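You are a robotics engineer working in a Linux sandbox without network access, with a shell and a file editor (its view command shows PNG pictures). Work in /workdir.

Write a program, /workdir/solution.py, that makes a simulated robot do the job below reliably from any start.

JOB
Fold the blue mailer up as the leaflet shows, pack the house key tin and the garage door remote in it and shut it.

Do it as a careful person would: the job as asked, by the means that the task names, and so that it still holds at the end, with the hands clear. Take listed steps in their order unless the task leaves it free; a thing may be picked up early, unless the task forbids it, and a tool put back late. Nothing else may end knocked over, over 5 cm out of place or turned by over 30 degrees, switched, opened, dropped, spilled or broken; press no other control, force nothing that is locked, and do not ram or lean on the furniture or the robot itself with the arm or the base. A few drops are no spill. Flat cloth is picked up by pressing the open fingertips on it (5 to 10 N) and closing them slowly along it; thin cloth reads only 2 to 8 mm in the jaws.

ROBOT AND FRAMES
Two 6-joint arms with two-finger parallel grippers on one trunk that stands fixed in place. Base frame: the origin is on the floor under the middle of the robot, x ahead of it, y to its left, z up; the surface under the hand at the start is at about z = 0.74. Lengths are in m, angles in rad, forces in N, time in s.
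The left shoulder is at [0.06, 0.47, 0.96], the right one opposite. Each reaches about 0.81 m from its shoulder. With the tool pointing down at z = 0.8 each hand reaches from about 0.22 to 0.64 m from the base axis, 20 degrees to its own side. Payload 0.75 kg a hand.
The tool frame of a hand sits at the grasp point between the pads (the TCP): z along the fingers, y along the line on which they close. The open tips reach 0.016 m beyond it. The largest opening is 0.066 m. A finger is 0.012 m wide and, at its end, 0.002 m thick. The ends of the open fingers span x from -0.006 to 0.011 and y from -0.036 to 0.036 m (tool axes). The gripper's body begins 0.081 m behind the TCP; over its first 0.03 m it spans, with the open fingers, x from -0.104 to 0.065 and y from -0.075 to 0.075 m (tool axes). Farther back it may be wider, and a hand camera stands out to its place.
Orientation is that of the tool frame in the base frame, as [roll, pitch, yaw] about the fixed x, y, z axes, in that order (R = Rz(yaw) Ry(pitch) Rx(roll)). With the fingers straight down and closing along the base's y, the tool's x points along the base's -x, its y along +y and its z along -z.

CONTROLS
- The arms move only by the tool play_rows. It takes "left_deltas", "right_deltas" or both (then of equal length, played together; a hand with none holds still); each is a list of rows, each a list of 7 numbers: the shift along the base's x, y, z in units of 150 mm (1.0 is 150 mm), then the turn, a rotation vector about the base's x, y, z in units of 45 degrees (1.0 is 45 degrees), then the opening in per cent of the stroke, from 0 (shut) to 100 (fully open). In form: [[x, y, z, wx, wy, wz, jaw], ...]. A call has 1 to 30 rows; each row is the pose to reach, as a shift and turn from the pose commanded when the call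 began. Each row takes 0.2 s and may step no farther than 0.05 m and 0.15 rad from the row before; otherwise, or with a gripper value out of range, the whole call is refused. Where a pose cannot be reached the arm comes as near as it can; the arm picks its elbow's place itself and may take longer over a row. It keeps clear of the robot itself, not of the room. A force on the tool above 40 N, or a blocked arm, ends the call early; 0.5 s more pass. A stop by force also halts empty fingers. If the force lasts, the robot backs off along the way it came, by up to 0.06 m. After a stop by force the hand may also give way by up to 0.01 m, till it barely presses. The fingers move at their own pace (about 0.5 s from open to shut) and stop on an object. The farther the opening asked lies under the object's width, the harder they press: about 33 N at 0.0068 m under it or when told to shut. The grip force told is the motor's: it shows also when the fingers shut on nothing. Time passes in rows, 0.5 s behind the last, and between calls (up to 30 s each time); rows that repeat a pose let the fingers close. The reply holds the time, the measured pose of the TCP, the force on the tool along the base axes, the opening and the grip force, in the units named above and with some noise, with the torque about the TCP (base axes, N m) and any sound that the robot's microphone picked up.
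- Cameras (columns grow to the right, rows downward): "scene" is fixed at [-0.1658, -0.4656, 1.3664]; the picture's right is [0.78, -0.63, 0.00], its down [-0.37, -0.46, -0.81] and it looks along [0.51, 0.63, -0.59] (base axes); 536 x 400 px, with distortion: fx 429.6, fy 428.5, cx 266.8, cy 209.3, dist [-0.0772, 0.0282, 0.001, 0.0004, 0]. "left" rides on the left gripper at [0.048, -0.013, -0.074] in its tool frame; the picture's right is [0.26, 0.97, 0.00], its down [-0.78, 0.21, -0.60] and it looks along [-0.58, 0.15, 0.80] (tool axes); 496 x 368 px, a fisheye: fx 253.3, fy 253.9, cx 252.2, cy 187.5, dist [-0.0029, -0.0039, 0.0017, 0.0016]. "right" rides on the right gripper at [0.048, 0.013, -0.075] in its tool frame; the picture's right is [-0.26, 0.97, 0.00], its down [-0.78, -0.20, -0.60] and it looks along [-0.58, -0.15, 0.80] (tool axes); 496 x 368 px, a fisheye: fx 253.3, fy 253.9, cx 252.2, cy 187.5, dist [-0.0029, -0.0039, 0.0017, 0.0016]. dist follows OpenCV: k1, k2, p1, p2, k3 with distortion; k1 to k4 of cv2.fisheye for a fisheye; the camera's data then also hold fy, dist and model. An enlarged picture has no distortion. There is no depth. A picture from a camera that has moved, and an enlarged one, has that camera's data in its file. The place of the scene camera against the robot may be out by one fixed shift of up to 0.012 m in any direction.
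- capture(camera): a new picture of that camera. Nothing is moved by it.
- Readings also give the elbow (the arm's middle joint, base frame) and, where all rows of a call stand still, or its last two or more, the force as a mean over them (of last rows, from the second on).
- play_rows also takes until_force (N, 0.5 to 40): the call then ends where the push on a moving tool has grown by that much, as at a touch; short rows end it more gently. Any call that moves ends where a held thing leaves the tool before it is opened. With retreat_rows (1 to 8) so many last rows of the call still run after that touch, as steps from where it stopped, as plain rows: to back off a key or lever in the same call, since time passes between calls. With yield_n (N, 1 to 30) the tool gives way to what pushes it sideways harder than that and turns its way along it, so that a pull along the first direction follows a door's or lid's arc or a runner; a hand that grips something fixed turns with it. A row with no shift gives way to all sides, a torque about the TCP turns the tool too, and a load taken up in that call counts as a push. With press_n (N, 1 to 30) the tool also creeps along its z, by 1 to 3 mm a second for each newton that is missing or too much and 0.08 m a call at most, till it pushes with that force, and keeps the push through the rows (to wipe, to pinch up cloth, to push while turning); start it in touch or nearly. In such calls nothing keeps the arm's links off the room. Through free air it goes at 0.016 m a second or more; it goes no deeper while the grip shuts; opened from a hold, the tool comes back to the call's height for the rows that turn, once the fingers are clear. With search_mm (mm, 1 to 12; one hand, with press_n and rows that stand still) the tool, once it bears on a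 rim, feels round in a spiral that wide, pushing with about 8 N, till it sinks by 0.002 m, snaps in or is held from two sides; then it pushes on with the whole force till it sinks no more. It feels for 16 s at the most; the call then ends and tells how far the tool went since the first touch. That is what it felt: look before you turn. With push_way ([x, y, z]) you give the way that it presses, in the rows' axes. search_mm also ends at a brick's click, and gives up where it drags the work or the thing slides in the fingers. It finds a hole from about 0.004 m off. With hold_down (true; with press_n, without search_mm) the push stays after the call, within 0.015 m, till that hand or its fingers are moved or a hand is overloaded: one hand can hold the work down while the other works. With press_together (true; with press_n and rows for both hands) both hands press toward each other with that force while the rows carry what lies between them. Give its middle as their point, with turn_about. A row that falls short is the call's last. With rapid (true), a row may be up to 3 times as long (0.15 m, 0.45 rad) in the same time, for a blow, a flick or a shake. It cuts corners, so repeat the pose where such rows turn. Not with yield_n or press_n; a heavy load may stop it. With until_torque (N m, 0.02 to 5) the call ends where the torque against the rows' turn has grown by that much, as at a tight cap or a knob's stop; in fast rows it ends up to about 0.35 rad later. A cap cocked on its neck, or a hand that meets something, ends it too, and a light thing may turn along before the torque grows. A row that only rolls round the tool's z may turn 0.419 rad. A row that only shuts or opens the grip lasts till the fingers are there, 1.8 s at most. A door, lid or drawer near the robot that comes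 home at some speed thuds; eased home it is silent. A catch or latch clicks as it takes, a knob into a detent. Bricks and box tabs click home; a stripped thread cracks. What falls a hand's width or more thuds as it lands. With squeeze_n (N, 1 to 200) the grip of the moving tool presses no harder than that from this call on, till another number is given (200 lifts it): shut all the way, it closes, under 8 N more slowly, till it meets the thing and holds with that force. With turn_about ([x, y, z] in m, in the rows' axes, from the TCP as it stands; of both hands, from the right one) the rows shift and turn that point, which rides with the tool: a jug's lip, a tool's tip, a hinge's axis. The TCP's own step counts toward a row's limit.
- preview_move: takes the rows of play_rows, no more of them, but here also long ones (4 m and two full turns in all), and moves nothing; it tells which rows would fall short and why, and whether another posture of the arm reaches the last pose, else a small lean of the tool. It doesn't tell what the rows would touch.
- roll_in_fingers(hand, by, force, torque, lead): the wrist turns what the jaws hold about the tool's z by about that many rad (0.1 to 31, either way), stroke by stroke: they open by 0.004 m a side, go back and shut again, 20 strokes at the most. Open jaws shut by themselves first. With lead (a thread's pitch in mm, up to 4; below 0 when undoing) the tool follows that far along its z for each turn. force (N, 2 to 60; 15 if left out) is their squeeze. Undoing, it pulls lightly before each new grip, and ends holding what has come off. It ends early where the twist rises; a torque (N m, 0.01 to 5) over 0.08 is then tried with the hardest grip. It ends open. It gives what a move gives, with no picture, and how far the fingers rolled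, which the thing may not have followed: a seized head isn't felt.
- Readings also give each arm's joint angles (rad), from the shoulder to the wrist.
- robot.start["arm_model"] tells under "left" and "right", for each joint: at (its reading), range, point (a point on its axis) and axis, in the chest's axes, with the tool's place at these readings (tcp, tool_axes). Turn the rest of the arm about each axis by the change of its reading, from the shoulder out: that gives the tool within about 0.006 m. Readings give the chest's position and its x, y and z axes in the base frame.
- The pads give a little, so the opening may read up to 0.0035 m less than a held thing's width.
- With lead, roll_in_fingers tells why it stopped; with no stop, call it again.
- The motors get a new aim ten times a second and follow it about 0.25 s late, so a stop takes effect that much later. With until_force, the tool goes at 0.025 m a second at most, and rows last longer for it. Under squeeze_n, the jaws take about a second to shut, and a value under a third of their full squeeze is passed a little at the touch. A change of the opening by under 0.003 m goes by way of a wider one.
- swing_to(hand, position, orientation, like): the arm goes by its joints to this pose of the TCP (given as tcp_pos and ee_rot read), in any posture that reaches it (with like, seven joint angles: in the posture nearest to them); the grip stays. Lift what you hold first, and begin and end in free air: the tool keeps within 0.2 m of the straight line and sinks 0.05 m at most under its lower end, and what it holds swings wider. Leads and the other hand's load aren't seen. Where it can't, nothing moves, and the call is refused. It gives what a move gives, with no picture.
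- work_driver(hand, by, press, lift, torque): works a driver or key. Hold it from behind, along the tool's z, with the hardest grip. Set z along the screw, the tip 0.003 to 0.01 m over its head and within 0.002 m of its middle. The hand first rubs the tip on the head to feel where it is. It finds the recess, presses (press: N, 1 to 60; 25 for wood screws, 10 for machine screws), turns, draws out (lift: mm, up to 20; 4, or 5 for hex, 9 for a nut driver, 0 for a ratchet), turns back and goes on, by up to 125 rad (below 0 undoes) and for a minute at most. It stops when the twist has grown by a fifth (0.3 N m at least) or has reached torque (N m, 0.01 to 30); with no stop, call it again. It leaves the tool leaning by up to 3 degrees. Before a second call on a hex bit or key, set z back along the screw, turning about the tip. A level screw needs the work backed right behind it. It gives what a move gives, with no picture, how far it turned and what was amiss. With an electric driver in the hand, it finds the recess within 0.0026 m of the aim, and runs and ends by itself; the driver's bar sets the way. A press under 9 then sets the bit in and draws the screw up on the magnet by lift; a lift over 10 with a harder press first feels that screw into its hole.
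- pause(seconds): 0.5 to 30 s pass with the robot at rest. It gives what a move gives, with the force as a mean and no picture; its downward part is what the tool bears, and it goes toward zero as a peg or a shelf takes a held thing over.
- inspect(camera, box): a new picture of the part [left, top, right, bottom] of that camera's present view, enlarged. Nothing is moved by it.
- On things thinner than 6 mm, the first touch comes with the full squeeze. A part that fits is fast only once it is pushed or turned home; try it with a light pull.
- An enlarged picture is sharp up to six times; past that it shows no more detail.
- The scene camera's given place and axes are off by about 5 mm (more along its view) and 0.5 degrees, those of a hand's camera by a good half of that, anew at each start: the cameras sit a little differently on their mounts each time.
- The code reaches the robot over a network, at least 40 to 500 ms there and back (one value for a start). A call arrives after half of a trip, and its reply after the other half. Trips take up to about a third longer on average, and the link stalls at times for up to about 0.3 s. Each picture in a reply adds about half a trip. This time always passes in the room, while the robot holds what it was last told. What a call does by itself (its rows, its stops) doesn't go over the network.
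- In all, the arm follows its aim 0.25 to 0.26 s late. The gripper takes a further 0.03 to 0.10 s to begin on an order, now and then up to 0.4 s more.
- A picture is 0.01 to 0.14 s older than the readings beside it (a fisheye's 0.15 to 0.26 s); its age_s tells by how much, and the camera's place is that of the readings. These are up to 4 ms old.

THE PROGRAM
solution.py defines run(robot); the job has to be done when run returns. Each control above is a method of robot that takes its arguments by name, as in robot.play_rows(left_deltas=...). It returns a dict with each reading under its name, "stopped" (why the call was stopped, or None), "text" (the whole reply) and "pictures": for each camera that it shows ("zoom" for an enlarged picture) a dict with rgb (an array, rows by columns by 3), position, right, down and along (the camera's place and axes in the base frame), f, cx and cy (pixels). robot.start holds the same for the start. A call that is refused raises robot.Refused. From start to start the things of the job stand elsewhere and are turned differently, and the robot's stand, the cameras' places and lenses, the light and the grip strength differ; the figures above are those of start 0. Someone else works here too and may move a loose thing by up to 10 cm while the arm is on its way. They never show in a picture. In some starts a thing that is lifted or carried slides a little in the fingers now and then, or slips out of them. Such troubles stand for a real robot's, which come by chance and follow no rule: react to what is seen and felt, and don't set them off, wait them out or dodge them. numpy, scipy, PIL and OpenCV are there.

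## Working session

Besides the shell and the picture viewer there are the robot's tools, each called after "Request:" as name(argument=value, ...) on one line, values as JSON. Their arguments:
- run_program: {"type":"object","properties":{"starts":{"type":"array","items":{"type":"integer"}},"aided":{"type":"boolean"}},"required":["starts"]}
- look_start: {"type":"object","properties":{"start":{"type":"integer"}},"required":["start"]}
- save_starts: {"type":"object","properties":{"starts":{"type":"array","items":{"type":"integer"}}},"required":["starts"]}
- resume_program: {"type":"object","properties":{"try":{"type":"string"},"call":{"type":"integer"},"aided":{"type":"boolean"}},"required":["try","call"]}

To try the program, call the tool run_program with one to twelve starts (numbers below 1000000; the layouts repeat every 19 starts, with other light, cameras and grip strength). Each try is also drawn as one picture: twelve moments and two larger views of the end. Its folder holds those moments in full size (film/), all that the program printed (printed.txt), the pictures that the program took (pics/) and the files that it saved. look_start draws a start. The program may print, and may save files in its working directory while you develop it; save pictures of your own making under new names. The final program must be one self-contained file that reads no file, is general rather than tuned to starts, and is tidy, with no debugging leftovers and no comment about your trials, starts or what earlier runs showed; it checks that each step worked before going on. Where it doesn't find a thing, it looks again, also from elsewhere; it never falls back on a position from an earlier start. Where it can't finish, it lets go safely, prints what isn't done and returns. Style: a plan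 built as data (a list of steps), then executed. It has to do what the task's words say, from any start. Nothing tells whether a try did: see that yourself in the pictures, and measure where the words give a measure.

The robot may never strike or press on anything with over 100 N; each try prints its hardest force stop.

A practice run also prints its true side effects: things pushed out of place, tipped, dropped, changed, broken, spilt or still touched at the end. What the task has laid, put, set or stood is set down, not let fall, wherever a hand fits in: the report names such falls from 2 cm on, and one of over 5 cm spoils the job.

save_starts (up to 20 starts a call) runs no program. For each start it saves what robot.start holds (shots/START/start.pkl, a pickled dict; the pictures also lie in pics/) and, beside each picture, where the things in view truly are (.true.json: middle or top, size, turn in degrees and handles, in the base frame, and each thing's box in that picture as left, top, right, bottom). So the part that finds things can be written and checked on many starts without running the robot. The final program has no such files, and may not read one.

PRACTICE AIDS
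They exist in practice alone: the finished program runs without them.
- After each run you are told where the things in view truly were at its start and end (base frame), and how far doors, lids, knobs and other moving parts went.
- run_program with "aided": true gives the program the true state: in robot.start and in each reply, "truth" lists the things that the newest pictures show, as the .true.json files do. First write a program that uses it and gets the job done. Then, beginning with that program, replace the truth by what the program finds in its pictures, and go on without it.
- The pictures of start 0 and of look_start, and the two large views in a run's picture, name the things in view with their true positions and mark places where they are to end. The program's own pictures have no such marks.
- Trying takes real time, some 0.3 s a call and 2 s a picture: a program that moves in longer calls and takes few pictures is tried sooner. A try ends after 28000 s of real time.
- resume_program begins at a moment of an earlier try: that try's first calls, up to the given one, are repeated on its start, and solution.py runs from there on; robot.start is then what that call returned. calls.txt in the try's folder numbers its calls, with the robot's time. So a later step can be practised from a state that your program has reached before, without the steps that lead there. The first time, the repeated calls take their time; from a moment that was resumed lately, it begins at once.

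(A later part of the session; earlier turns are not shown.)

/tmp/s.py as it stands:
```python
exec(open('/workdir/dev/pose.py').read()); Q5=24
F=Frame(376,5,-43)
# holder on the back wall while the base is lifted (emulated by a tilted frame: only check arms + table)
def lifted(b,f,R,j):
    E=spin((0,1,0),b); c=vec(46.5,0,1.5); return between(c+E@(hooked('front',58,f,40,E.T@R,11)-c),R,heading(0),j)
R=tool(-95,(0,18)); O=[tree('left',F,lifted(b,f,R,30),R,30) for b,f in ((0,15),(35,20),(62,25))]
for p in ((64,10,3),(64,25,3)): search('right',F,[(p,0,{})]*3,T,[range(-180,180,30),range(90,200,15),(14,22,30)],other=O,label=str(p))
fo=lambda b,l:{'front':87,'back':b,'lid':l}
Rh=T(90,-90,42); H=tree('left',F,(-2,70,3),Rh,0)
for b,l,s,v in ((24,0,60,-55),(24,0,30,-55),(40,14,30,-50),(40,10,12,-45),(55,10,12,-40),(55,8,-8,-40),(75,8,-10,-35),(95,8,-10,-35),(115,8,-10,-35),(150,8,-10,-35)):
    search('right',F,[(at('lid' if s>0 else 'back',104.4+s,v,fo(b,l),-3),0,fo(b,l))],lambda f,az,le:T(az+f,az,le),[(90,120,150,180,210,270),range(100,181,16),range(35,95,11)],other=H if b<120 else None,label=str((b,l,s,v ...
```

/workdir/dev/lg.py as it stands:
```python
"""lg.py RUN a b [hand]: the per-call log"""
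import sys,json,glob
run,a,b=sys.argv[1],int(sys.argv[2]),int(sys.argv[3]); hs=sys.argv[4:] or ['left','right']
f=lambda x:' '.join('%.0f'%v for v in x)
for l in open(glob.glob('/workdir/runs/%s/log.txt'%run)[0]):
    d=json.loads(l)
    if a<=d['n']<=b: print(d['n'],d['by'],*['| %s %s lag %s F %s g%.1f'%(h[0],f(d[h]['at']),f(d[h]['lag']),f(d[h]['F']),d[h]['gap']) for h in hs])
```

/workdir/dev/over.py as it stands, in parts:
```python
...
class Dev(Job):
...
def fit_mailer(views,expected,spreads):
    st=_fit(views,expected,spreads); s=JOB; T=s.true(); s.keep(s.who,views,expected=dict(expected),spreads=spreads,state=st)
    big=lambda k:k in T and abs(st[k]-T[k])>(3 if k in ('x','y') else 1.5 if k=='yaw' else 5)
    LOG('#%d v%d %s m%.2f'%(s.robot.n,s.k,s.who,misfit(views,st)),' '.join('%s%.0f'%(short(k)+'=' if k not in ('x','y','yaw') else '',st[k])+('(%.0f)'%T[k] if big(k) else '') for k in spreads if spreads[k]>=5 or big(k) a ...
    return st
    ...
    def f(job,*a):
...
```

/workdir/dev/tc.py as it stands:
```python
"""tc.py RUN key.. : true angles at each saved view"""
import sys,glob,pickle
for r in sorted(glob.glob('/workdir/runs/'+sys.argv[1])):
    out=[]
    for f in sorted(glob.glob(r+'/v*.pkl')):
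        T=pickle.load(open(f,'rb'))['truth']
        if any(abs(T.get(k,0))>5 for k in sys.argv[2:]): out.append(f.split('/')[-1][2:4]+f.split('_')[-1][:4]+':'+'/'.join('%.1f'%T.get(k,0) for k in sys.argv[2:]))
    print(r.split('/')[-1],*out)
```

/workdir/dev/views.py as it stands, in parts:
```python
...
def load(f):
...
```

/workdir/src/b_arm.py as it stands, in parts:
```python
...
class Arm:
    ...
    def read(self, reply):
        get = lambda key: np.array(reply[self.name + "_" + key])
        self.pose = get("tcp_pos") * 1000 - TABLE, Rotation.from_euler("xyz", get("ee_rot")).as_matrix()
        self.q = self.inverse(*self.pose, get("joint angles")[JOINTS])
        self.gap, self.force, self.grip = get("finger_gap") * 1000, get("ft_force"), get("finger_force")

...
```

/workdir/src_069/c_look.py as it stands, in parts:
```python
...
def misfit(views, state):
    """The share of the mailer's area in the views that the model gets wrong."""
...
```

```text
truly, at the end (base frame, m): blue mailer middle [0.376, 0.004, 0.741], turned -99.0 degrees; house key tin middle [0.375, 0.012, 0.751], turned -97.0 degrees; blue mailer inside top [0.38, 0.003, 0.743], turned -99.0 degrees; garage door remote middle [0.381, -0.302, 0.748], turned 9.0 degrees; tube vase middle [0.445, -0.455, 0.818], turned -90.0 degrees; ball knob middle [0.345, -0.42, 0.757], turned -90.0 degrees; tube vase middle [0.51, -0.455, 0.818], turned -90.0 degrees; blue mailer right lid wing middle [0.455, -0.103, 0.818], turned to -0.6 degrees (shut 90.0, open 0.0); ball knob middle [0.345, -0.485, 0.757], turned -90.0 degrees; blue mailer right wall top middle [0.363, -0.075, 0.8], turned to 89.1 degrees (shut 90.0, open 0.0); tube holder middle [0.51, -0.455, 0.753], turned -90.0 degrees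; blue mailer left wall top middle [0.388, 0.083, 0.8], turned to 89.1 degrees (shut 90.0, open 0.0); blue mailer right back ear middle [0.393, -0.08, 0.771], turned to 89.3 degrees (shut 90.0, open 0.0); tube vase middle [0.575, -0.455, 0.818], turned -90.0 degrees; blue mailer right outer wall middle [0.362, -0.079, 0.771], turned to 89.4 degrees (shut 90.0, open 0.0); blue mailer right inner wall middle [0.363, -0.072, 0.771], turned to 90.2 degrees (shut 90.0, open 0.0)
truly, parts that move: blue mailer right inner wall turns from 90 (shut) to 0 (open) degrees: -0 at the start, -0 to 110.8 on the way, 90.2 at the end; blue mailer right wall top turns from 90 (shut) to 0 (open) degrees: -0 at the start, -0 to 91.2 on the way, 89.1 at the end; blue mailer right back ear turns from 90 (shut) to 0 (open) degrees: 0 at the start, -31.6 to 172 on the way, 89.3 at the end; blue mailer right outer wall turns from 90 (shut) to 0 (open) degrees: -0 at the start, -2.6 to 90.5 on the way, 89.4 at the end; blue mailer right lid wing turns from 90 (shut) to 0 (open) degrees: 0 at the start, -1.4 to 1.3 on the way, -0.6 at the end; blue mailer left inner wall turns from 90 (shut) to 0 (open) degrees: -0 at the start, -0 to 110 on the way, 90.2 at the end; blue mailer left wall top turns from 90 (shut) to 0 (open) degrees: -0 at the start, -0.1 to 90.8 on the way, 89.1 at the end; blue mailer right front ear turns from 90 (shut) to 0 (open) degrees: -0 at the start, -85.3 to 150 on the way, 89.3 at the end
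Could not pack the remote: the mailer has moved
Could not pack the remote: the mailer has moved
Not done: pack the remote; fold the wings in; tuck the flap in; shut the lid
t 724.7

start 28: the program ran to its end; ended at 749 s after 393 calls; force stops 0; side effects: none; picture: runs/070_start28/film.png
truly, at the start (base frame, m): blue mailer middle [0.345, 0.101, 0.741], turned -62.0 degrees; house key tin middle [0.365, 0.397, 0.748], turned -152.0 degrees; blue mailer inside top [0.348, 0.103, 0.743], turned -62.0 degrees; garage door remote middle [0.459, -0.232, 0.748], turned -95.0 degrees; blue mailer right front ear middle [0.327, -0.022, 0.741], turned to -0.0 degrees (shut 90.0, open 0.0); blue mailer front wall middle [0.279, 0.065, 0.741], turned to 0.0 degrees (shut 90.0, open 0.0); blue mailer right outer wall middle [0.398, 0.002, 0.741], turned to -0.0 degrees (shut 90.0, open 0.0); blue mailer right wall top middle [0.414, -0.027, 0.741], turned to -0.0 degrees (shut 90.0, open 0.0); blue mailer right inner wall middle [0.429, -0.054, 0.741], turned to -0.0 degrees (shut 90.0, open 0.0); blue mailer left lid wing middle [0.432, 0.254, 0.741], turned to 0.0 degrees (shut 90.0, open 0.0); blue mailer left back ear middle [0.363, 0.224, 0.741], turned to 0.0 degrees (shut 90.0, open 0.0); blue mailer right back ear middle [0.457, 0.048, 0.741], turned to 0.0 degrees (shut 90.0, open 0.0); blue mailer left front ear middle [0.232, 0.154, 0.741], turned to -0.0 degrees (shut 90.0, open 0.0); blue mailer left wall top middle [0.276, 0.229, 0.741], turned to -0.0 degrees (shut 90.0, open 0.0); blue mailer left inner wall middle [0.261, 0.256, 0.741], turned to -0.0 degrees (shut 90.0, open 0.0); blue mailer left outer wall middle [0.291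, 0.2, 0.741], turned to -0.0 degrees (shut 90.0, open 0.0)
truly, at the end (base frame, m): blue mailer middle [0.378, 0.01, 0.741], turned -100.0 degrees; house key tin middle [0.379, 0.013, 0.751], turned 82.0 degrees; blue mailer inside top [0.382, 0.009, 0.743], turned -100.0 degrees; garage door remote middle [0.388, -0.305, 0.748], turned -172.0 degrees; tube vase middle [0.395, -0.405, 0.818], turned -90.0 degrees; tube vase middle [0.46, -0.405, 0.818], turned -90.0 degrees; ball knob middle [0.295, -0.37, 0.757], turned -90.0 degrees; tube vase middle [0.525, -0.405, 0.818], turned -90.0 degrees; tube holder middle [0.46, -0.405, 0.753], turned -90.0 degrees; ball knob middle [0.295, -0.435, 0.757], turned -90.0 degrees; blue mailer right lid wing middle [0.457, -0.099, 0.814], turned to 4.1 degrees (shut 90.0, open 0.0); blue mailer right wall top middle [0.364, -0.069, 0.8], turned to 88.7 degrees (shut 90.0, open 0.0); blue mailer left wall top middle [0.393, 0.089, 0.8], turned to 88.8 degrees (shut 90.0, open 0.0); blue mailer right back ear middle [0.394, -0.075, 0.772], turned to 89.3 degrees (shut 90.0, open 0.0); blue mailer right outer wall middle [0.364, -0.073, 0.771], turned to 89.4 degrees (shut 90.0, open 0.0); blue mailer left front ear middle [0.362, 0.094, 0.772], turned to 89.3 degrees (shut 90.0, open 0.0)
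truly, parts that move: blue mailer right front ear turns from 90 (shut) to 0 (open) degrees: -0 at the start, -69.7 to 148.8 on the way, 89.3 at the end; blue mailer front wall turns from 90 (shut) to 0 (open) degrees: 0 at the start, -1.9 to 158.5 on the way, 81.7 at the end; blue mailer right outer wall turns from 90 (shut) to 0 (open) degrees: -0 at the start, -0.1 to 90.5 on the way, 89.4 at the end; blue mailer right wall top turns from 90 (shut) to 0 (open) degrees: -0 at the start, -0.5 to 96.5 on the way, 88.7 at the end; blue mailer right inner wall turns from 90 (shut) to 0 (open) degrees: -0 at the start, -0 to 110.7 on the way, 90.6 at the end; blue mailer left lid wing turns from 90 (shut) to 0 (open) degrees: 0 at the start, 0 to 16.2 on the way, 3.1 at the end; blue mailer left back ear turns from 90 (shut) to 0 (open) degrees: 0 at the start, -63.8 to 172 on the way, 89.3 at the end; blue mailer right back ear turns from 90 (shut) to 0 (open) degrees: 0 at the start, -63.8 to 172 on the way, 89.3 at the end
Could not pack the remote: the mailer has moved
Could not pack the remote: the mailer has moved
Not done: pack the remote; fold the wings in; tuck the flap in; shut the lid
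t 749.3

start 32: the program ran to its end; ended at 714 s after 397 calls; force stops 0; side effects: none; picture: runs/070_start32/film.png
truly, at the start (base frame, m): blue mailer middle [0.433, 0.089, 0.742], turned -54.0 degrees; house key tin middle [0.436, 0.321, 0.748], turned 135.0 degrees; blue mailer inside top [0.437, 0.091, 0.743], turned -54.0 degrees; garage door remote middle [0.429, -0.267, 0.748], turned -106.0 degrees; blue mailer right front ear middle [0.433, -0.036, 0.742], turned to -0.0 degrees (shut 90.0, open 0.0); blue mailer front wall middle [0.373, 0.044, 0.742], turned to -0.0 degrees (shut 90.0, open 0.0); blue mailer right outer wall middle [0.5, -0.002, 0.742], turned to -0.0 degrees (shut 90.0, open 0.0); blue mailer right wall top middle [0.519, -0.028, 0.742], turned to -0.0 degrees (shut 90.0, open 0.0); blue mailer left lid wing middle [0.498, 0.252, 0.742], turned to -0.0 degrees (shut 90.0, open 0.0); blue mailer right inner wall middle [0.538, -0.053, 0.742], turned to -0.0 degrees (shut 90.0, open 0.0); blue mailer left back ear middle [0.434, 0.213, 0.742], turned to 0.0 degrees (shut 90.0, open 0.0); blue mailer left front ear middle [0.315, 0.125, 0.742], turned to -0.0 degrees (shut 90.0, open 0.0); blue mailer left inner wall middle [0.329, 0.23, 0.742], turned to -0.0 degrees (shut 90.0, open 0.0); blue mailer left wall top middle [0.347, 0.205, 0.742], turned to -0.0 degrees (shut 90.0, open 0.0); blue mailer right back ear middle [0.552, 0.052, 0.742], turned to -0.0 degrees (shut 90.0, open 0.0); blue mailer left outer wall middle [0.367, 0.179, 0.742], turned to -0.0 degrees (shut 90.0, open 0.0)
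truly, at the end (base frame, m): blue mailer middle [0.381, 0.01, 0.741], turned -99.0 degrees; house key tin middle [0.382, 0.012, 0.751], turned 82.0 degrees; blue mailer inside top [0.385, 0.009, 0.743], turned -99.0 degrees; garage door remote middle [0.458, -0.321, 0.748], turned -168.0 degrees; ball knob middle [0.345, -0.42, 0.757], turned -90.0 degrees; tube vase middle [0.445, -0.455, 0.818], turned -90.0 degrees; tube vase middle [0.51, -0.455, 0.818], turned -90.0 degrees; ball knob middle [0.345, -0.485, 0.757], turned -90.0 degrees; blue mailer right lid wing middle [0.463, -0.097, 0.817], turned to -0.9 degrees (shut 90.0, open 0.0); tube holder middle [0.51, -0.455, 0.753], turned -90.0 degrees; blue mailer right wall top middle [0.369, -0.07, 0.8], turned to 84.3 degrees (shut 90.0, open 0.0); tube vase middle [0.575, -0.455, 0.818], turned -90.0 degrees; blue mailer right back ear middle [0.4, -0.074, 0.772], turned to 89.5 degrees (shut 90.0, open 0.0); blue mailer right outer wall middle [0.368, -0.073, 0.771], turned to 89.4 degrees (shut 90.0, open 0.0); blue mailer left wall top middle [0.393, 0.089, 0.8], turned to 84.6 degrees (shut 90.0, open 0.0); blue mailer right inner wall middle [0.37, -0.066, 0.772], turned to 94.9 degrees (shut 90.0, open 0.0)
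truly, parts that move: blue mailer right front ear turns from 90 (shut) to 0 (open) degrees: -0 at the start, -68.1 to 149.9 on the way, 89.3 at the end; blue mailer front wall turns from 90 (shut) to 0 (open) degrees: -0 at the start, -1 to 158.1 on the way, 83.2 at the end; blue mailer right outer wall turns from 90 (shut) to 0 (open) degrees: -0 at the start, -0.1 to 90.5 on the way, 89.4 at the end; blue mailer right wall top turns from 90 (shut) to 0 (open) degrees: -0 at the start, -0 to 87.5 on the way, 84.3 at the end; blue mailer left lid wing turns from 90 (shut) to 0 (open) degrees: -0 at the start, -0.9 to 3.4 on the way, 0.9 at the end; blue mailer right inner wall turns from 90 (shut) to 0 (open) degrees: -0 at the start, -0 to 110.4 on the way, 94.9 at the end; blue mailer left back ear turns from 90 (shut) to 0 (open) degrees: 0 at the start, -37.5 to 172 on the way, 89.5 at the end; blue mailer left front ear turns from 90 (shut) to 0 (open) degrees: -0 at the start, -91.9 to 143.2 on the way, 89.3 at the end
Could not pack the remote: the mailer has moved
Could not pack the remote: the garage door remote is not between the fingers
Not done: pack the remote; fold the wings in; tuck the flap in; shut the lid
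t 714.4

start 33: the program ran to its end; ended at 432 s after 217 calls; force stops 0; side effects: none; picture: runs/070_start33/film.png
truly, at the start (base frame, m): blue mailer middle [0.412, 0.166, 0.742], turned -74.0 degrees; house key tin middle [0.389, 0.427, 0.748], turned 95.0 degrees; blue mailer inside top [0.416, 0.167, 0.743], turned -74.0 degrees; garage door remote middle [0.373, -0.275, 0.748], turned -129.0 degrees; blue mailer left inner wall middle [0.364, 0.335, 0.742], turned to -0.0 degrees (shut 90.0, open 0.0); blue mailer left wall top middle [0.372, 0.305, 0.742], turned to -0.0 degrees (shut 90.0, open 0.0); blue mailer right front ear middle [0.368, 0.049, 0.742], turned to -0.0 degrees (shut 90.0, open 0.0); blue mailer left outer wall middle [0.381, 0.274, 0.742], turned to -0.0 degrees (shut 90.0, open 0.0); blue mailer right inner wall middle [0.46, -0.004, 0.742], turned to -0.0 degrees (shut 90.0, open 0.0); blue mailer right wall top middle [0.451, 0.026, 0.742], turned to -0.0 degrees (shut 90.0, open 0.0); blue mailer left back ear middle [0.456, 0.282, 0.742], turned to 0.0 degrees (shut 90.0, open 0.0); blue mailer right outer wall middle [0.442, 0.057, 0.742], turned to -0.0 degrees (shut 90.0, open 0.0); blue mailer left front ear middle [0.313, 0.242, 0.742], turned to -0.0 degrees (shut 90.0, open 0.0); blue mailer left lid wing middle [0.53, 0.296, 0.742], turned to -0.0 degrees (shut 90.0, open 0.0); blue mailer front wall middle [0.339, 0.145, 0.742], turned to -0.0 degrees (shut 90.0, open 0.0); blue mailer right back ear middle [0.51, 0.089, 0.742], turned to -0.0 degrees (shut 90.0, open 0.0)
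truly, at the end (base frame, m): blue mailer middle [0.368, 0.017, 0.741], turned -98.0 degrees; house key tin middle [0.417, 0.422, 0.748], turned 171.0 degrees; blue mailer inside top [0.372, 0.017, 0.743], turned -98.0 degrees; garage door remote middle [0.373, -0.275, 0.748], turned -129.0 degrees; blue mailer left lid wing middle [0.478, 0.096, 0.816], turned to 0.0 degrees (shut 90.0, open 0.0); blue mailer right front ear middle [0.295, -0.073, 0.766], turned to -12.8 degrees (shut 90.0, open 0.0); blue mailer right lid wing middle [0.452, -0.088, 0.816], turned to 0.6 degrees (shut 90.0, open 0.0); blue mailer left front ear middle [0.343, 0.107, 0.774], turned to 74.5 degrees (shut 90.0, open 0.0); blue mailer left back ear middle [0.411, 0.089, 0.772], turned to 99.3 degrees (shut 90.0, open 0.0); blue mailer right back ear middle [0.41, -0.089, 0.768], turned to -15.7 degrees (shut 90.0, open 0.0); blue mailer right outer wall middle [0.352, -0.094, 0.742], turned to 0.3 degrees (shut 90.0, open 0.0); blue mailer right wall top middle [0.348, -0.126, 0.742], turned to 1.1 degrees (shut 90.0, open 0.0); blue mailer lid middle [0.465, 0.004, 0.816], turned to -56.9 degrees (shut 90.0, open 0.0); blue mailer right inner wall middle [0.343, -0.157, 0.743], turned to 1.1 degrees (shut 90.0, open 0.0); blue mailer left outer wall middle [0.384, 0.129, 0.742], turned to 0.0 degrees (shut 90.0, open 0.0); blue mailer front wall middle [0.313, 0.025, 0.769], turned to 70.7 degrees (shut 90.0, open 0.0)
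truly, parts that move: blue mailer left inner wall turns from 90 (shut) to 0 (open) degrees: -0 at the start, -0 to -0 on the way, -0 at the end; blue mailer left wall top turns from 90 (shut) to 0 (open) degrees: -0 at the start, -0 to 0.6 on the way, 0.4 at the end; blue mailer right front ear turns from 90 (shut) to 0 (open) degrees: -0 at the start, -32 to -0 on the way, -12.8 at the end; blue mailer left outer wall turns from 90 (shut) to 0 (open) degrees: -0 at the start, -1.6 to 0.7 on the way, 0 at the end; blue mailer right inner wall turns from 90 (shut) to 0 (open) degrees: -0 at the start, -0 to 5.3 on the way, 1.1 at the end; blue mailer right wall top turns from 90 (shut) to 0 (open) degrees: -0 at the start, -0.1 to 6.2 on the way, 1.1 at the end; blue mailer left back ear turns from 90 (shut) to 0 (open) degrees: 0 at the start, -32.6 to 172 on the way, 99.3 at the end; blue mailer right outer wall turns from 90 (shut) to 0 (open) degrees: -0 at the start, -0 to 11.7 on the way, 0.3 at the end
Could not fold the right back ear in: the front wall is not between the fingers
Could not fold the right back ear in: the front wall is not between the fingers
Not done: fold the right back ear in; fold the right front ear in; fold the right side; fold the left side; pack the tin; pack the remote; fold the wings in; tuck the flap in; shut the lid
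t 432.1

start 35: the program ran to its end; ended at 726 s after 420 calls; force stops 0; side effects: none; picture: runs/070_start35/film.png
truly, at the start (base frame, m): blue mailer middle [0.407, 0.115, 0.742], turned -139.0 degrees; house key tin middle [0.452, 0.313, 0.748], turned -60.0 degrees; blue mailer inside top [0.409, 0.112, 0.743], turned -139.0 degrees; garage door remote middle [0.322, -0.259, 0.748], turned -159.0 degrees; blue mailer left front ear middle [0.433, 0.237, 0.742], turned to -0.0 degrees (shut 90.0, open 0.0); blue mailer right inner wall middle [0.274, -0.001, 0.742], turned to -0.0 degrees (shut 90.0, open 0.0); blue mailer left inner wall middle [0.539, 0.232, 0.742], turned to -0.0 degrees (shut 90.0, open 0.0); blue mailer left wall top middle [0.516, 0.211, 0.742], turned to -0.0 degrees (shut 90.0, open 0.0); blue mailer right wall top middle [0.298, 0.02, 0.742], turned to -0.0 degrees (shut 90.0, open 0.0); blue mailer left outer wall middle [0.491, 0.19, 0.742], turned to -0.0 degrees (shut 90.0, open 0.0); blue mailer right back ear middle [0.38, -0.006, 0.742], turned to -0.0 degrees (shut 90.0, open 0.0); blue mailer right outer wall middle [0.322, 0.041, 0.742], turned to -0.0 degrees (shut 90.0, open 0.0); blue mailer front wall middle [0.357, 0.172, 0.742], turned to -0.0 degrees (shut 90.0, open 0.0); blue mailer right lid wing middle [0.435, -0.058, 0.742], turned to -0.0 degrees (shut 90.0, open 0.0); blue mailer right front ear middle [0.283, 0.105, 0.742], turned to -0.0 degrees (shut 90.0, open 0.0); blue mailer left back ear middle [0.531, 0.126, 0.742], turned to 0.0 degrees (shut 90.0, open 0.0)
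truly, at the end (base frame, m): blue mailer middle [0.374, 0.009, 0.741], turned -99.0 degrees; house key tin middle [0.373, 0.015, 0.751], turned -98.0 degrees; blue mailer inside top [0.378, 0.008, 0.743], turned -99.0 degrees; garage door remote middle [0.385, -0.303, 0.748], turned -170.0 degrees; tube vase middle [0.395, -0.455, 0.818], turned -90.0 degrees; tube vase middle [0.46, -0.455, 0.818], turned -90.0 degrees; ball knob middle [0.295, -0.42, 0.757], turned -90.0 degrees; tube vase middle [0.525, -0.455, 0.818], turned -90.0 degrees; tube holder middle [0.46, -0.455, 0.753], turned -90.0 degrees; blue mailer right lid wing middle [0.453, -0.098, 0.818], turned to -0.8 degrees (shut 90.0, open 0.0); ball knob middle [0.295, -0.485, 0.757], turned -90.0 degrees; blue mailer left wall top middle [0.387, 0.088, 0.8], turned to 89.7 degrees (shut 90.0, open 0.0); blue mailer right wall top middle [0.361, -0.07, 0.8], turned to 89.4 degrees (shut 90.0, open 0.0); blue mailer right back ear middle [0.391, -0.075, 0.771], turned to 89.3 degrees (shut 90.0, open 0.0); blue mailer right outer wall middle [0.36, -0.074, 0.771], turned to 89.4 degrees (shut 90.0, open 0.0); blue mailer left front ear middle [0.357, 0.093, 0.771], turned to 89.3 degrees (shut 90.0, open 0.0)
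truly, parts that move: blue mailer left front ear turns from 90 (shut) to 0 (open) degrees: -0 at the start, -88.6 to 147.6 on the way, 89.3 at the end; blue mailer right inner wall turns from 90 (shut) to 0 (open) degrees: -0 at the start, -0 to 111.7 on the way, 89.9 at the end; blue mailer left inner wall turns from 90 (shut) to 0 (open) degrees: -0 at the start, -0 to 112.8 on the way, 89.6 at the end; blue mailer left wall top turns from 90 (shut) to 0 (open) degrees: -0 at the start, -0 to 91.9 on the way, 89.7 at the end; blue mailer right wall top turns from 90 (shut) to 0 (open) degrees: -0 at the start, -0.3 to 91.5 on the way, 89.4 at the end; blue mailer left outer wall turns from 90 (shut) to 0 (open) degrees: -0 at the start, -2.3 to 90.5 on the way, 89.4 at the end; blue mailer right back ear turns from 90 (shut) to 0 (open) degrees: -0 at the start, -31.7 to 172 on the way, 89.3 at the end; blue mailer right outer wall turns from 90 (shut) to 0 (open) degrees: -0 at the start, -0.1 to 90.5 on the way, 89.4 at the end
Could not pack the remote: the mailer has moved
Could not pack the remote: the mailer has moved
Not done: pack the remote; fold the wings in; tuck the flap in; shut the lid
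t 726.4
```

```bash
cd /workdir; for s in 19 23; do sed -n '/== 11/,$p' runs/070_start$s/dev.txt | cut -c1-130 | head -32; done; python3 dev/tc.py '070_start2[013]' front back | cut -c1-1200 | sed 's/.*\(..side.*side.*\)/\1/' | cut -c1-700
```

```text
== 11 pack #307 t576
#313 v31 settle m0.02 373 12 -9
#314 v32 house None None
#315 v33 house None None
#318 v34 house [440. 402.] ('err', array([-2.,  1.]), 0, 'tilt', 0)
#320 v35 house [440. 402.] ('err', array([-2.,  1.]), 0, 'tilt', 0)
#326 TRUE pack LBE=89
#328 v36 held [-2. -0. 10.] ('true', array([-1., -1.,  8.]), 1)
#330 v37 pack m0.00 374 12 -10
#338 TRUE pack back=82 front=82
#345 v38 pack m0.02 370 12 -9 front=91(82)
#346 v39 house [0. 3.] ('err', array([-0.,  0.]), 0, 'tilt', 0)
== 12 pack #347 t627
#351 v40 settle m0.02 370 12 -9
#352 v41 garag None None
#353 v42 garag None None
#356 v43 garag [ 382. -302.] ('err', array([ 4., -0.]), 1, 'tilt', 0)
#358 v44 garag [ 382. -302.] ('err', array([ 4., -0.]), 1, 'tilt', 0)
#366 v45 held [-3. -0.  6.] ('true', array([-1., -0.,  4.]), 2)
#368 v46 pack m0.04 385(371) 10 -10
!! Trouble('the mailer has moved') [('pack', 1224), ('require', 765)]
#369 TRUE fail12 
#373 v47 held [-2. -0.  6.] ('true', array([2., 0., 4.]), 2)
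== 12 pack #378 t674
#382 v48 settle m0.02 371 12 -9
#383 v49 garag None None
#384 v50 garag None None
#387 v51 garag [ 384. -303.] ('err', array([4., 1.]), 0, 'tilt', 0)
#389 v52 garag [ 384. -303.] ('err', array([4., 0.]), 0, 'tilt', 0)
#397 v53 held [-3. -0.  6.] ('true', array([-0., -0.,  3.]), 2)
#399 v54 pack m0.04 385(371) 9 -9
!! Trouble('the mailer has moved') [('pack', 1224), ('require', 765)]
== 11 pack #294 t543
#300 v29 settle m0.02 371 4 -8
#301 v30 house None None
#302 v31 house None None
#305 v32 house [441. 303.] ('err', array([-1.,  0.]), 0, 'tilt', 0)
#307 v33 house [441. 303.] ('err', array([-2.,  1.]), 0, 'tilt', 0)
#313 TRUE pack LBE=89
#315 v34 held [-0.  0.  7.] ('true', array([-1.,  1.,  8.]), 3)
#317 v35 pack m0.00 372 5 -9
#323 TRUE pack back=86
#325 TRUE pack back=82 front=82 LI=89 LT=90 RI=89 RT=90
#332 v36 pack m0.02 374 4 -8
#333 v37 house [-2.  4.] ('err', array([ 0., -0.]), 0, 'tilt', 0)
== 12 pack #334 t593
#338 v38 settle m0.02 373 4 -9
#339 v39 garag None None
#340 v40 garag None None
#343 v41 garag [ 378. -304.] ('err', array([ 2., -0.]), 0, 'tilt', 0)
#345 v42 garag [ 379. -304.] ('err', array([2., 0.]), 0, 'tilt', 0)
#353 v43 held [-2. -0.  7.] ('true', array([-0., -0.,  4.]), 1)
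#355 v44 pack m0.01 385(372) 1 -9
!! Trouble('the mailer has moved') [('pack', 1224), ('require', 765)]
#356 TRUE fail12 
#360 v45 held [-3. -0.  7.] ('true', array([ 1., -0.,  4.]), 2)
== 12 pack #365 t639
#369 v46 settle m0.02 372 4 -8
#370 v47 garag None None
#371 v48 garag None None
#374 v49 garag [ 379. -301.] ('err', array([ 2., -0.]), 0, 'tilt', 0)
#376 v50 garag [ 380. -301.] ('err', array([ 2., -0.]), 0, 'tilt', 0)
#384 v51 held [-3.  0.  6.] ('true', array([-1., -1.,  3.]), 2)
#386 v52 pack m0.02 385(372) 1 -8
21side:90.4/85.8 22hold:90.4/0.0 23hold:90.4/85.8 24hold:90.5/85.8 25side:89.6/86.0 26sett:89.6/0.0 27thin:89.6/0.0 28thin:89.6/0.0 31held:89.6/86.0 32pack:89.6/86.0 33pack:81.4/0.0 34thin:81.4/0.0 35sett:81.4/0.0 36thin:81.4/0.0 37thin:81.4/0.0 40held:81.4/81.5 41pack:81.4/81.5 43sett:81.4/0.0 44thin:81.4/0.0 45thin:81.4/0.0
21side:89.8/83.2 22hold:89.8/0.0 23hold:89.8/83.2 24hold:91.2/83.1 25side:90.2/83.2 26sett:90.2/0.0 27thin:90.2/0.0 28thin:90.2/0.0 31held:90.2/83.2 32pack:90.2/83.2 33pack:82.3/0.0 34thin:82.3/0.0 35sett:82.3/0.0 36thin:82.3/0.0 37thin:82.3/0.0 40held:82.3/82.5 41pack:82.3/82.5 43sett:82.3/0.0 48held:82.3/82.5 49pack:82.3/82.5
24side:90.7/87.9 25hold:90.8/0.0 26hold:90.8/87.9 27hold:90.6/87.8 28side:90.0/88.2 34held:90.0/88.2 35pack:90.0/88.2 36pack:82.3/0.0 37thin:82.3/0.0 38sett:82.3/0.0 39thin:82.3/0.0 40thin:82.3/0.0 43held:82.3/82.4 44pack:82.3/82.4 46sett:82.3/0.0 47thin:82.3/0.0 48thin:82.3/0.0 51held:82.3/82.4 52pack:82.3/82.4
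```

```bash
cd /workdir; python3 dev/lg.py 070_start23 316 328 left; cat dev/views.py; cat dev/see.py | head -30; python3 dev/see.py 070_start23 34 35 43 44 >/dev/null
```

```text
316 pack | l -2 21 118 lag 0 -1 0 F -4 3 -0 g49.5
318 pack | l 2 -0 76 lag -0 -0 -1 F -5 6 0 g49.5
320 pack | l 3 -2 78 lag 1 -2 1 F -6 5 -1 g49.5
322 pack | l 2 4 14 lag 0 4 1 F -0 -2 1 g49.5
324 pack | l 2 5 12 lag -0 4 -1 F -1 1 1 g55.6
326 pack | l 5 4 112 lag 3 4 -5 F -2 1 -2 g55.6
328 pack | l -65 98 180 lag 1 -2 10 F 4 -4 -0 g66.0
import pickle,glob,sys,numpy as np,cv2
exec(''.join(open('/workdir/src/%s.py'%n).read() for n in ('a_geom','b_arm','c_look')))
np.set_printoptions(precision=1,suppress=True,linewidth=200)
def load(f):
    d=pickle.load(open(f,'rb')); st=pickle.load(open(sorted(glob.glob(f.rsplit('/',1)[0]+'/s[0-9]*.pkl'))[0],'rb'))[1]
    arms={h:Arm(h,st) for h in HANDS}
    for h,a in arms.items(): a.bias,a.mount=d['cal'][h]
    V=[]
    for h,q,lens in d['views']:
        arms[h].q=q; V.append(View(arms[h],lens))
    return d,V
"""see.py RUN n n n : the model over the saved views"""
exec(open('/workdir/dev/views.py').read())
ims=[]
for a in sys.argv[1:]:
    if 'start' in a: run=a; continue
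    d,V=load(glob.glob('/workdir/runs/%s/v%03d_*.pkl'%(run,int(a)))[0])
    for v in V:
        im=(v.lens['rgb'][...,::-1]).copy()
        if 'state' in d:
            px=v.project(rim_points(d['state'])[0]); m=silhouette(v,px,1)>0
            im[m&v.clear]=im[m&v.clear]//2+np.array([0,0,127],'u1'); im[~m&v.blue]=im[~m&v.blue]//2+np.array([0,127,0],'u1')
            for o in np.split(px[0],RIM_STARTS): cv2.polylines(im,[o.round().astype('i4')],True,(0,255,255),1)
        ims.append(im)
c=min(3,len(ims)) if len(ims)!=4 else 2
ims+=[ims[0]*0]*(-len(ims)%c)
cv2.imwrite('/workdir/pics/m0.png',np.vstack([np.hstack(ims[i:i+c]) for i in range(0,len(ims),c)]))
```

View /workdir/pics/m0.png

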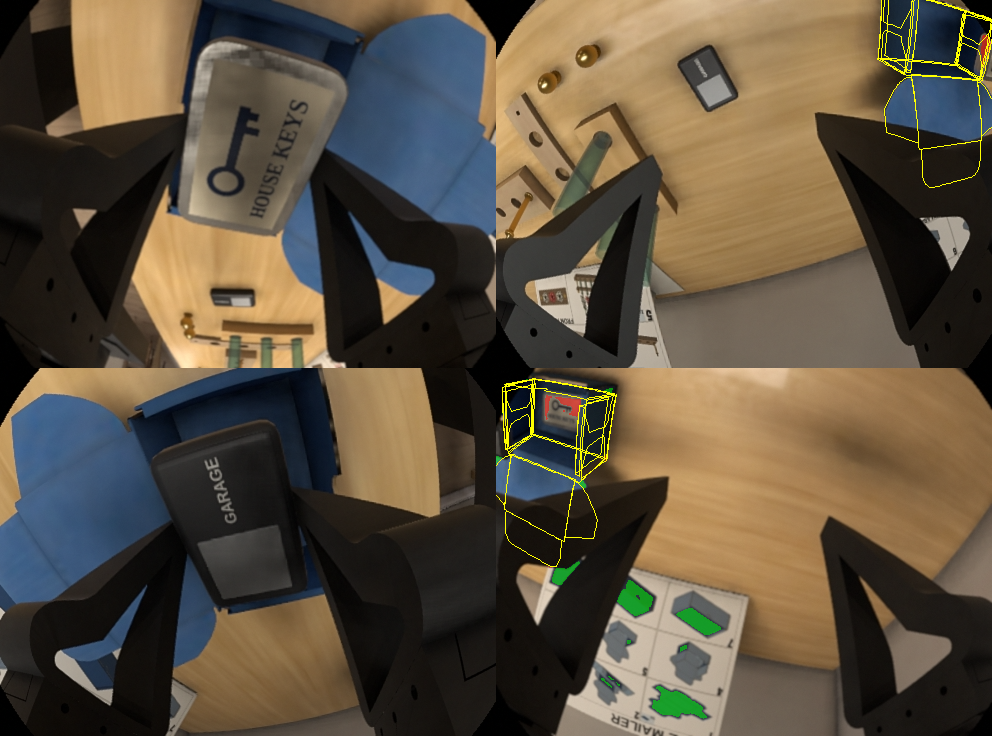

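```bash
cd /workdir; cat > /tmp/t1.py <<'E'
exec(open('/workdir/dev/views.py').read())
import pickle
from multiprocessing import Pool
def job(r):
    out=[r[-7:]]
    fs=sorted(glob.glob(r+'/v*.pkl'))
    for a,b in zip(fs,fs[1:]):
        if a.endswith('held.pkl') and b.endswith('pack.pkl'):
            d0,V0=load(a); d,V=load(b); T=d['truth']
            for views in (V0,V0+V):
                st=fit_mailer(views,d['expected'],d['spreads'])
                out.append('(%.0f %.0f %.0f m%.2f)'%(st['x']-T['x'],st['y']-T['y'],st['yaw']-T['yaw'],misfit(views,st)))
            out.append('|')
        if a.endswith('pack.pkl') and b.endswith('thing.pkl') or a.endswith('settle.pkl'):
            d,V=load(a); T=d['truth']; st=fit_mailer(V,d['expected'],{**d['spreads'],'front':8,'back':8,'lid':8})
            out.append('f%.0f(%.0f) b%.0f'%(st['front'],T.get('front',0),st['back']))
    return ' '.join(out)
print(*Pool(4).map(job,[r for r in sorted(glob.glob('/workdir/runs/070_start*')) if '33' not in r[-2:]]),sep='\n')
E
python3 /tmp/t1.py; sed -n '/== 6/,$p' runs/070_start33/dev.txt | cut -c1-140
```

```text
start19 f91(90) b83 (1 1 -0 m0.01) (2 0 0 m0.01) | f85(82) b81 f86(82) b81 (-1 1 -1 m0.03) (-1 1 -1 m0.02) | f84(82) b81 (-1 1 -1 m0.03) (-1 1 -1 m0.02) |
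start20 f91(90) b86 (1 0 0 m0.03) (2 1 -0 m0.03) | f85(81) b81 f86(81) b79 (-2 0 0 m0.02) (-2 0 0 m0.01) | f74(81) b92
start21 f91(90) b83 (0 1 0 m0.01) (2 2 0 m0.02) | f85(82) b82 f86(82) b81 (-3 0 -1 m0.01) (-3 0 -1 m0.01) | f72(82) b95 (-2 0 -1 m0.01) (-2 0 -1 m0.01) |
start23 f91(0) b88 (0 -0 1 m0.07) (1 0 0 m0.05) | f84(82) b83 f85(82) b82 (-0 1 1 m0.03) (-0 1 1 m0.03) | f74(82) b94 (-1 0 1 m0.03) (-1 0 1 m0.03) |
start24 f94(89) b84 (1 0 -0 m0.01) (1 1 -0 m0.01) | f85(81) b81 f85(81) b80 (-3 1 0 m0.02) (-3 1 0 m0.02) | f83(81) b81 (-1 1 0 m0.02) (-1 1 0 m0.02) |
start26 f91(90) b83 (1 1 -0 m0.01) (2 2 -0 m0.01) | f85(82) b81 f86(82) b81 (-2 1 -0 m0.03) (-2 1 -0 m0.03) | f73(0) b93 (-1 1 -0 m0.03) (-1 0 -0 m0.03) |
start28 f91(89) b85 (1 1 -1 m0.01) (0 -0 -0 m0.01) | f86(82) b81 f86(82) b80 (-1 -1 -0 m0.01) (-0 -0 -0 m0.01) | f82(82) b83 (1 -1 -0 m0.02) (1 -1 -0 m0.02) |
start32 f91(88) b81 (-1 0 -1 m0.06) (1 -0 -1 m0.05) | f85(83) b82 f85(83) b82 (-1 0 -0 m0.01) (-1 0 -0 m0.01) | f74(0) b92
start35 f91(90) b83 (-1 -0 -1 m0.01) (1 0 -1 m0.01) | f86(82) b81 f86(82) b81 (-2 -0 -1 m0.01) (-2 -0 -1 m0.01) | f74(0) b93 (-2 -0 -1 m0.01) (-2 -0 -1 m0.01) |
== 6 fold_ear #172 t366
#181 v17 fold_ear m0.02 376 12 -10 front=102(90) RFE=-28(-13)
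   ear 84 true 75
== 7 fold_ear #182 t388
#188 v18 hold m0.02 377 12 -10 front=103(83) LFE=84(75) RFE=-28(-13)
#192 v19 hold m0.05 377 12 -10 front=102(83) LFE=84(75) RFE=-29(-13)
!! Trouble('the front wall is not between the fingers') [('fold_ear', 1045), ('hold', 987), ('pinch', 968)]
#195 TRUE fail7 back=81 front=74 LFE=75
== 7 fold_ear #201 t411
#205 v20 hold m0.04 372 14 -9 front=103(73) LFE=84(74) RFE=-29(-13)
#209 v21 hold m0.08 372 15 -9 front=103(73) LFE=84(74) RFE=-28(-13)
!! Trouble('the front wall is not between the fingers') [('fold_ear', 1045), ('hold', 987), ('pinch', 968)]
#212 TRUE fail7 front=71
```

```bash
cd /workdir; python3 dev/see.py 070_start33 17 18 19 >/dev/null; python3 dev/tc.py '070_start*' front 'left front ear' 'right front ear' | cut -c1-520; grep -hE 'front=[0-9]+\(' runs/0{69,70}_start*/dev.txt | grep -v ' pack\| settle' | cut -c1-100
```

```text
070_start19 11gaps:0.8/-34.4/-1.5 12stan:84.0/-32.2/-19.9 13stan:84.0/-32.2/-19.9 14hold:84.0/-32.2/-19.9 15hold:84.0/-32.2/-19.9 16hold:90.1/-32.2/-19.9 17back:94.7/-32.1/-19.8 18hold:89.6/-32.1/-19.8 19ear.:90.2/-32.0/-19.8 20ear.:90.2/75.3/-19.8 21hold:84.9/75.3/-19.7 22hold:84.9/75.3/-19.7 23hold:89.7/75.3/-19.7 24ear.:90.1/75.2/-19.7 25ear.:90.0/75.2/76.1 26side:90.2/75.1/89.4 27hold:90.2/75.1/89.4 28hold:90.2/75.1/89.4 29hold:91.1/75.1/89.4 30side:89.9/89.4/89.4 31sett:89.9/89.4/89.4 32thin:89.9/89.4/89.4 33t
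070_start20 06gaps:0.8/-32.7/-1.4 07stan:84.6/-30.7/-26.9 08stan:84.6/-30.7/-26.9 09hold:84.6/-30.7/-26.9 10hold:84.6/-30.7/-26.9 11hold:90.0/-30.7/-26.8 12back:93.9/-30.6/-26.8 13hold:90.2/-30.6/-26.8 14ear.:90.6/-30.5/-26.7 15ear.:90.5/74.2/-26.7 16hold:86.3/74.2/-26.7 17hold:86.3/74.2/-26.7 18hold:89.0/74.2/-26.7 19ear.:90.3/74.2/-26.7 20ear.:90.3/74.1/74.8 21side:90.4/74.0/89.4 22hold:90.4/74.0/89.4 23hold:90.4/74.0/89.4 24hold:90.5/74.0/89.4 25side:89.6/89.4/89.4 26sett:89.6/89.4/89.4 27thin:89.6/89.4/89.4 28t
070_start21 06gaps:0.8/-1.4/-34.7 07stan:82.9/-26.0/-31.3 08stan:82.9/-26.0/-31.3 09hold:82.9/-26.0/-31.3 10hold:82.9/-26.0/-31.3 11hold:90.1/-26.0/-31.2 12back:94.6/-26.0/-31.2 13hold:89.9/-25.9/-31.1 14ear.:90.6/-25.9/-31.1 15ear.:90.5/75.8/-31.1 16hold:86.4/75.8/-31.1 17hold:86.4/75.8/-31.1 18hold:88.8/75.8/-31.1 19ear.:90.0/75.8/-31.0 20ear.:89.9/75.7/76.7 21side:89.8/75.6/89.4 22hold:89.8/75.6/89.4 23hold:89.8/75.6/89.4 24hold:91.2/75.6/89.4 25side:90.2/89.4/89.4 26sett:90.2/89.4/89.4 27thin:90.2/89.4/89.4 28t
070_start23 09gaps:0.8/-1.5/-31.6 10stan:78.5/-19.7/-28.1 11stan:78.5/-19.7/-28.1 12hold:78.5/-19.7/-28.1 13hold:78.5/-19.7/-28.1 14hold:90.6/-19.7/-28.1 15back:95.3/-19.7/-28.0 16hold:90.3/-19.7/-28.0 17ear.:90.3/-19.6/-28.0 18ear.:90.3/75.4/-28.0 19hold:84.8/75.4/-28.0 20hold:84.8/75.4/-28.0 21hold:89.9/75.4/-28.0 22ear.:90.5/75.4/-27.9 23ear.:90.5/75.3/75.7 24side:90.7/75.2/89.4 25hold:90.8/75.2/89.4 26hold:90.8/75.2/89.4 27hold:90.6/75.2/89.4 28side:90.0/89.4/89.4 29sett:0.0/89.4/89.4 30thin:0.0/89.4/89.4 31thi
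070_start24 08gaps:-0.8/-21.3/-22.4 09stan:86.5/-34.1/-34.1 10stan:86.5/-34.1/-34.1 11hold:86.5/-34.1/-34.1 12hold:86.5/-34.1/-34.1 13hold:90.0/-34.1/-34.1 14back:94.5/-34.0/-34.0 15hold:89.3/-34.0/-34.0 16ear.:90.1/-34.0/-34.0 17ear.:90.1/77.4/-33.9 18hold:89.3/77.4/-33.9 19hold:89.3/77.4/-33.9 20hold:89.4/77.3/-33.9 21ear.:90.1/77.3/-33.9 22ear.:90.1/77.3/75.6 23side:90.4/77.1/89.4 24hold:90.4/77.1/89.4 25hold:90.4/77.1/89.4 26hold:90.5/77.1/89.4 27side:89.1/89.4/89.4 28sett:89.1/89.4/89.3 29thin:89.1/89.4/89.3 3
070_start26 12gaps:0.9/-3.1/-31.6 13stan:85.8/-28.7/-29.6 14stan:85.8/-28.7/-29.6 15hold:85.8/-28.7/-29.6 16hold:85.8/-28.7/-29.6 17hold:90.4/-28.6/-29.6 18back:95.0/-28.6/-29.5 19hold:89.8/-28.6/-29.5 20ear.:90.4/-28.5/-29.4 21ear.:90.2/76.4/-29.4 22hold:86.6/76.4/-29.4 23hold:86.6/76.4/-29.4 24hold:88.9/76.4/-29.4 25ear.:89.6/76.4/-29.4 26ear.:89.6/76.3/77.5 27side:89.5/76.2/89.4 28hold:89.5/76.2/89.4 29hold:89.5/76.2/89.4 30hold:91.2/76.2/89.4 31side:89.8/89.4/89.4 32sett:89.8/89.4/89.4 33thin:89.8/89.4/89.4 34t
070_start28 08gaps:-0.8/-22.4/-23.5 09stan:82.1/-33.5/-33.5 10stan:82.1/-33.5/-33.5 11hold:82.1/-33.5/-33.5 12hold:82.1/-33.5/-33.5 13hold:89.9/-33.5/-33.5 14back:96.0/-33.4/-33.4 15hold:89.6/-33.4/-33.4 16ear.:90.1/-33.4/-33.4 17ear.:90.1/74.0/-33.4 18hold:88.8/74.0/-33.4 19hold:88.8/74.0/-33.4 20hold:90.3/74.0/-33.4 21ear.:90.6/74.0/-33.3 22ear.:90.6/73.9/77.1 23side:91.1/73.8/89.4 24hold:91.1/73.8/89.4 25hold:91.1/73.8/89.4 26hold:91.3/73.8/89.4 27side:89.3/89.4/89.4 28sett:89.3/89.4/89.4 29thin:89.3/89.4/89.4 3
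070_start32 10gaps:0.7/-35.4/-7.3 11stan:87.5/-35.7/-32.0 12stan:87.5/-35.7/-32.0 13hold:87.5/-35.7/-32.0 14hold:87.5/-35.7/-32.0 15hold:90.7/-35.7/-32.0 16back:95.0/-35.6/-31.9 17hold:89.0/-35.6/-31.9 18ear.:89.7/-35.6/-31.9 19ear.:89.7/73.0/-31.8 20hold:87.9/73.0/-31.8 21hold:87.9/73.0/-31.8 22hold:89.5/72.9/-31.8 23ear.:90.1/72.9/-31.8 24ear.:90.0/72.8/76.6 25side:90.4/72.7/89.4 26hold:90.4/72.7/0.0 27hold:90.4/72.7/0.0 28hold:90.3/72.7/0.0 29side:88.5/89.3/89.3 30sett:88.5/89.3/89.4 31thin:88.5/89.3/89.4 32thin
070_start33 08gaps:1.0/-32.5/-1.5 09stan:80.6/-28.1/-12.1 10stan:80.6/-28.1/-12.1 11hold:80.6/-28.1/-12.1 12hold:80.6/-28.1/-12.1 13hold:90.2/-28.1/-12.1 14back:95.4/-28.0/-12.9 15hold:89.4/-28.0/-12.9 16ear.:89.8/-27.9/-12.9 17ear.:89.8/74.7/-12.9 18hold:83.4/74.7/-12.8 19hold:83.4/74.7/-12.8 20hold:73.0/74.5/-12.8 21hold:73.0/74.5/-12.8
070_start35 12gaps:1.0/-33.0/-1.5 13stan:82.6/-29.8/-26.4 14stan:82.6/-29.8/-26.4 15hold:82.6/-29.8/-26.4 16hold:82.6/-29.8/-26.4 17hold:90.5/-29.7/-26.4 18back:94.9/-29.7/-26.3 19hold:90.0/-29.7/-26.3 20ear.:90.4/-29.6/-26.3 21ear.:90.3/75.2/-26.3 22hold:86.0/75.2/-26.3 23hold:86.0/75.2/-26.3 24hold:89.8/75.2/-26.3 25ear.:90.4/75.1/-26.2 26ear.:90.4/75.1/76.7 27side:90.6/75.0/89.4 28hold:90.6/75.0/89.4 29hold:90.6/75.0/89.4 30hold:91.2/74.9/89.4 31side:89.5/89.4/89.4 32sett:89.5/89.4/89.4 33thin:89.5/89.4/89.4 34t
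#122 v13 fold_front m0.02 397 -2 -0 front=72(84) LFE=8(-33) RFE=6(-29)
#121 v13 fold_front m0.02 395 -4 1 front=75(85) LFE=-1(-28) RFE=-1(-29)
#92 v7 fold_front m0.02 393 0 3 front=124(86) LFE=0(-30) RFE=0(-30)
#107 v10 fold_front m0.02 396 8 -2 front=69(83) LFE=10(-12) RFE=6(-29)
#99 v10 fold_front m0.02 400 14 3 front=75(86) LFE=-1(-30) RFE=6(-36)
#104 v8 front_stands m0.01 401 -3 -3 front=76(85) LFE=-25(-31) RFE=-1(-27)
#104 v8 front_stands m0.01 399 -1 1 front=74(83) LFE=-1(-26) RFE=-1(-31)
#108 v10 front_stands m0.02 392 9 3 front=132(86) LFE=0(-34) RFE=0(-34)
#132 v14 front_stands m0.02 395 -3 0 front=73(86) LFE=-1(-29) RFE=-1(-30)
#181 v17 fold_ear m0.02 376 12 -10 front=102(90) RFE=-28(-13)
#188 v18 hold m0.02 377 12 -10 front=103(83) LFE=84(75) RFE=-28(-13)
#192 v19 hold m0.05 377 12 -10 front=102(83) LFE=84(75) RFE=-29(-13)
#205 v20 hold m0.04 372 14 -9 front=103(73) LFE=84(74) RFE=-29(-13)
#209 v21 hold m0.08 372 15 -9 front=103(73) LFE=84(74) RFE=-28(-13)
#134 v14 front_stands m0.04 397 -2 -2 front=63(83) LFE=8(-30) RFE=12(-26)
```

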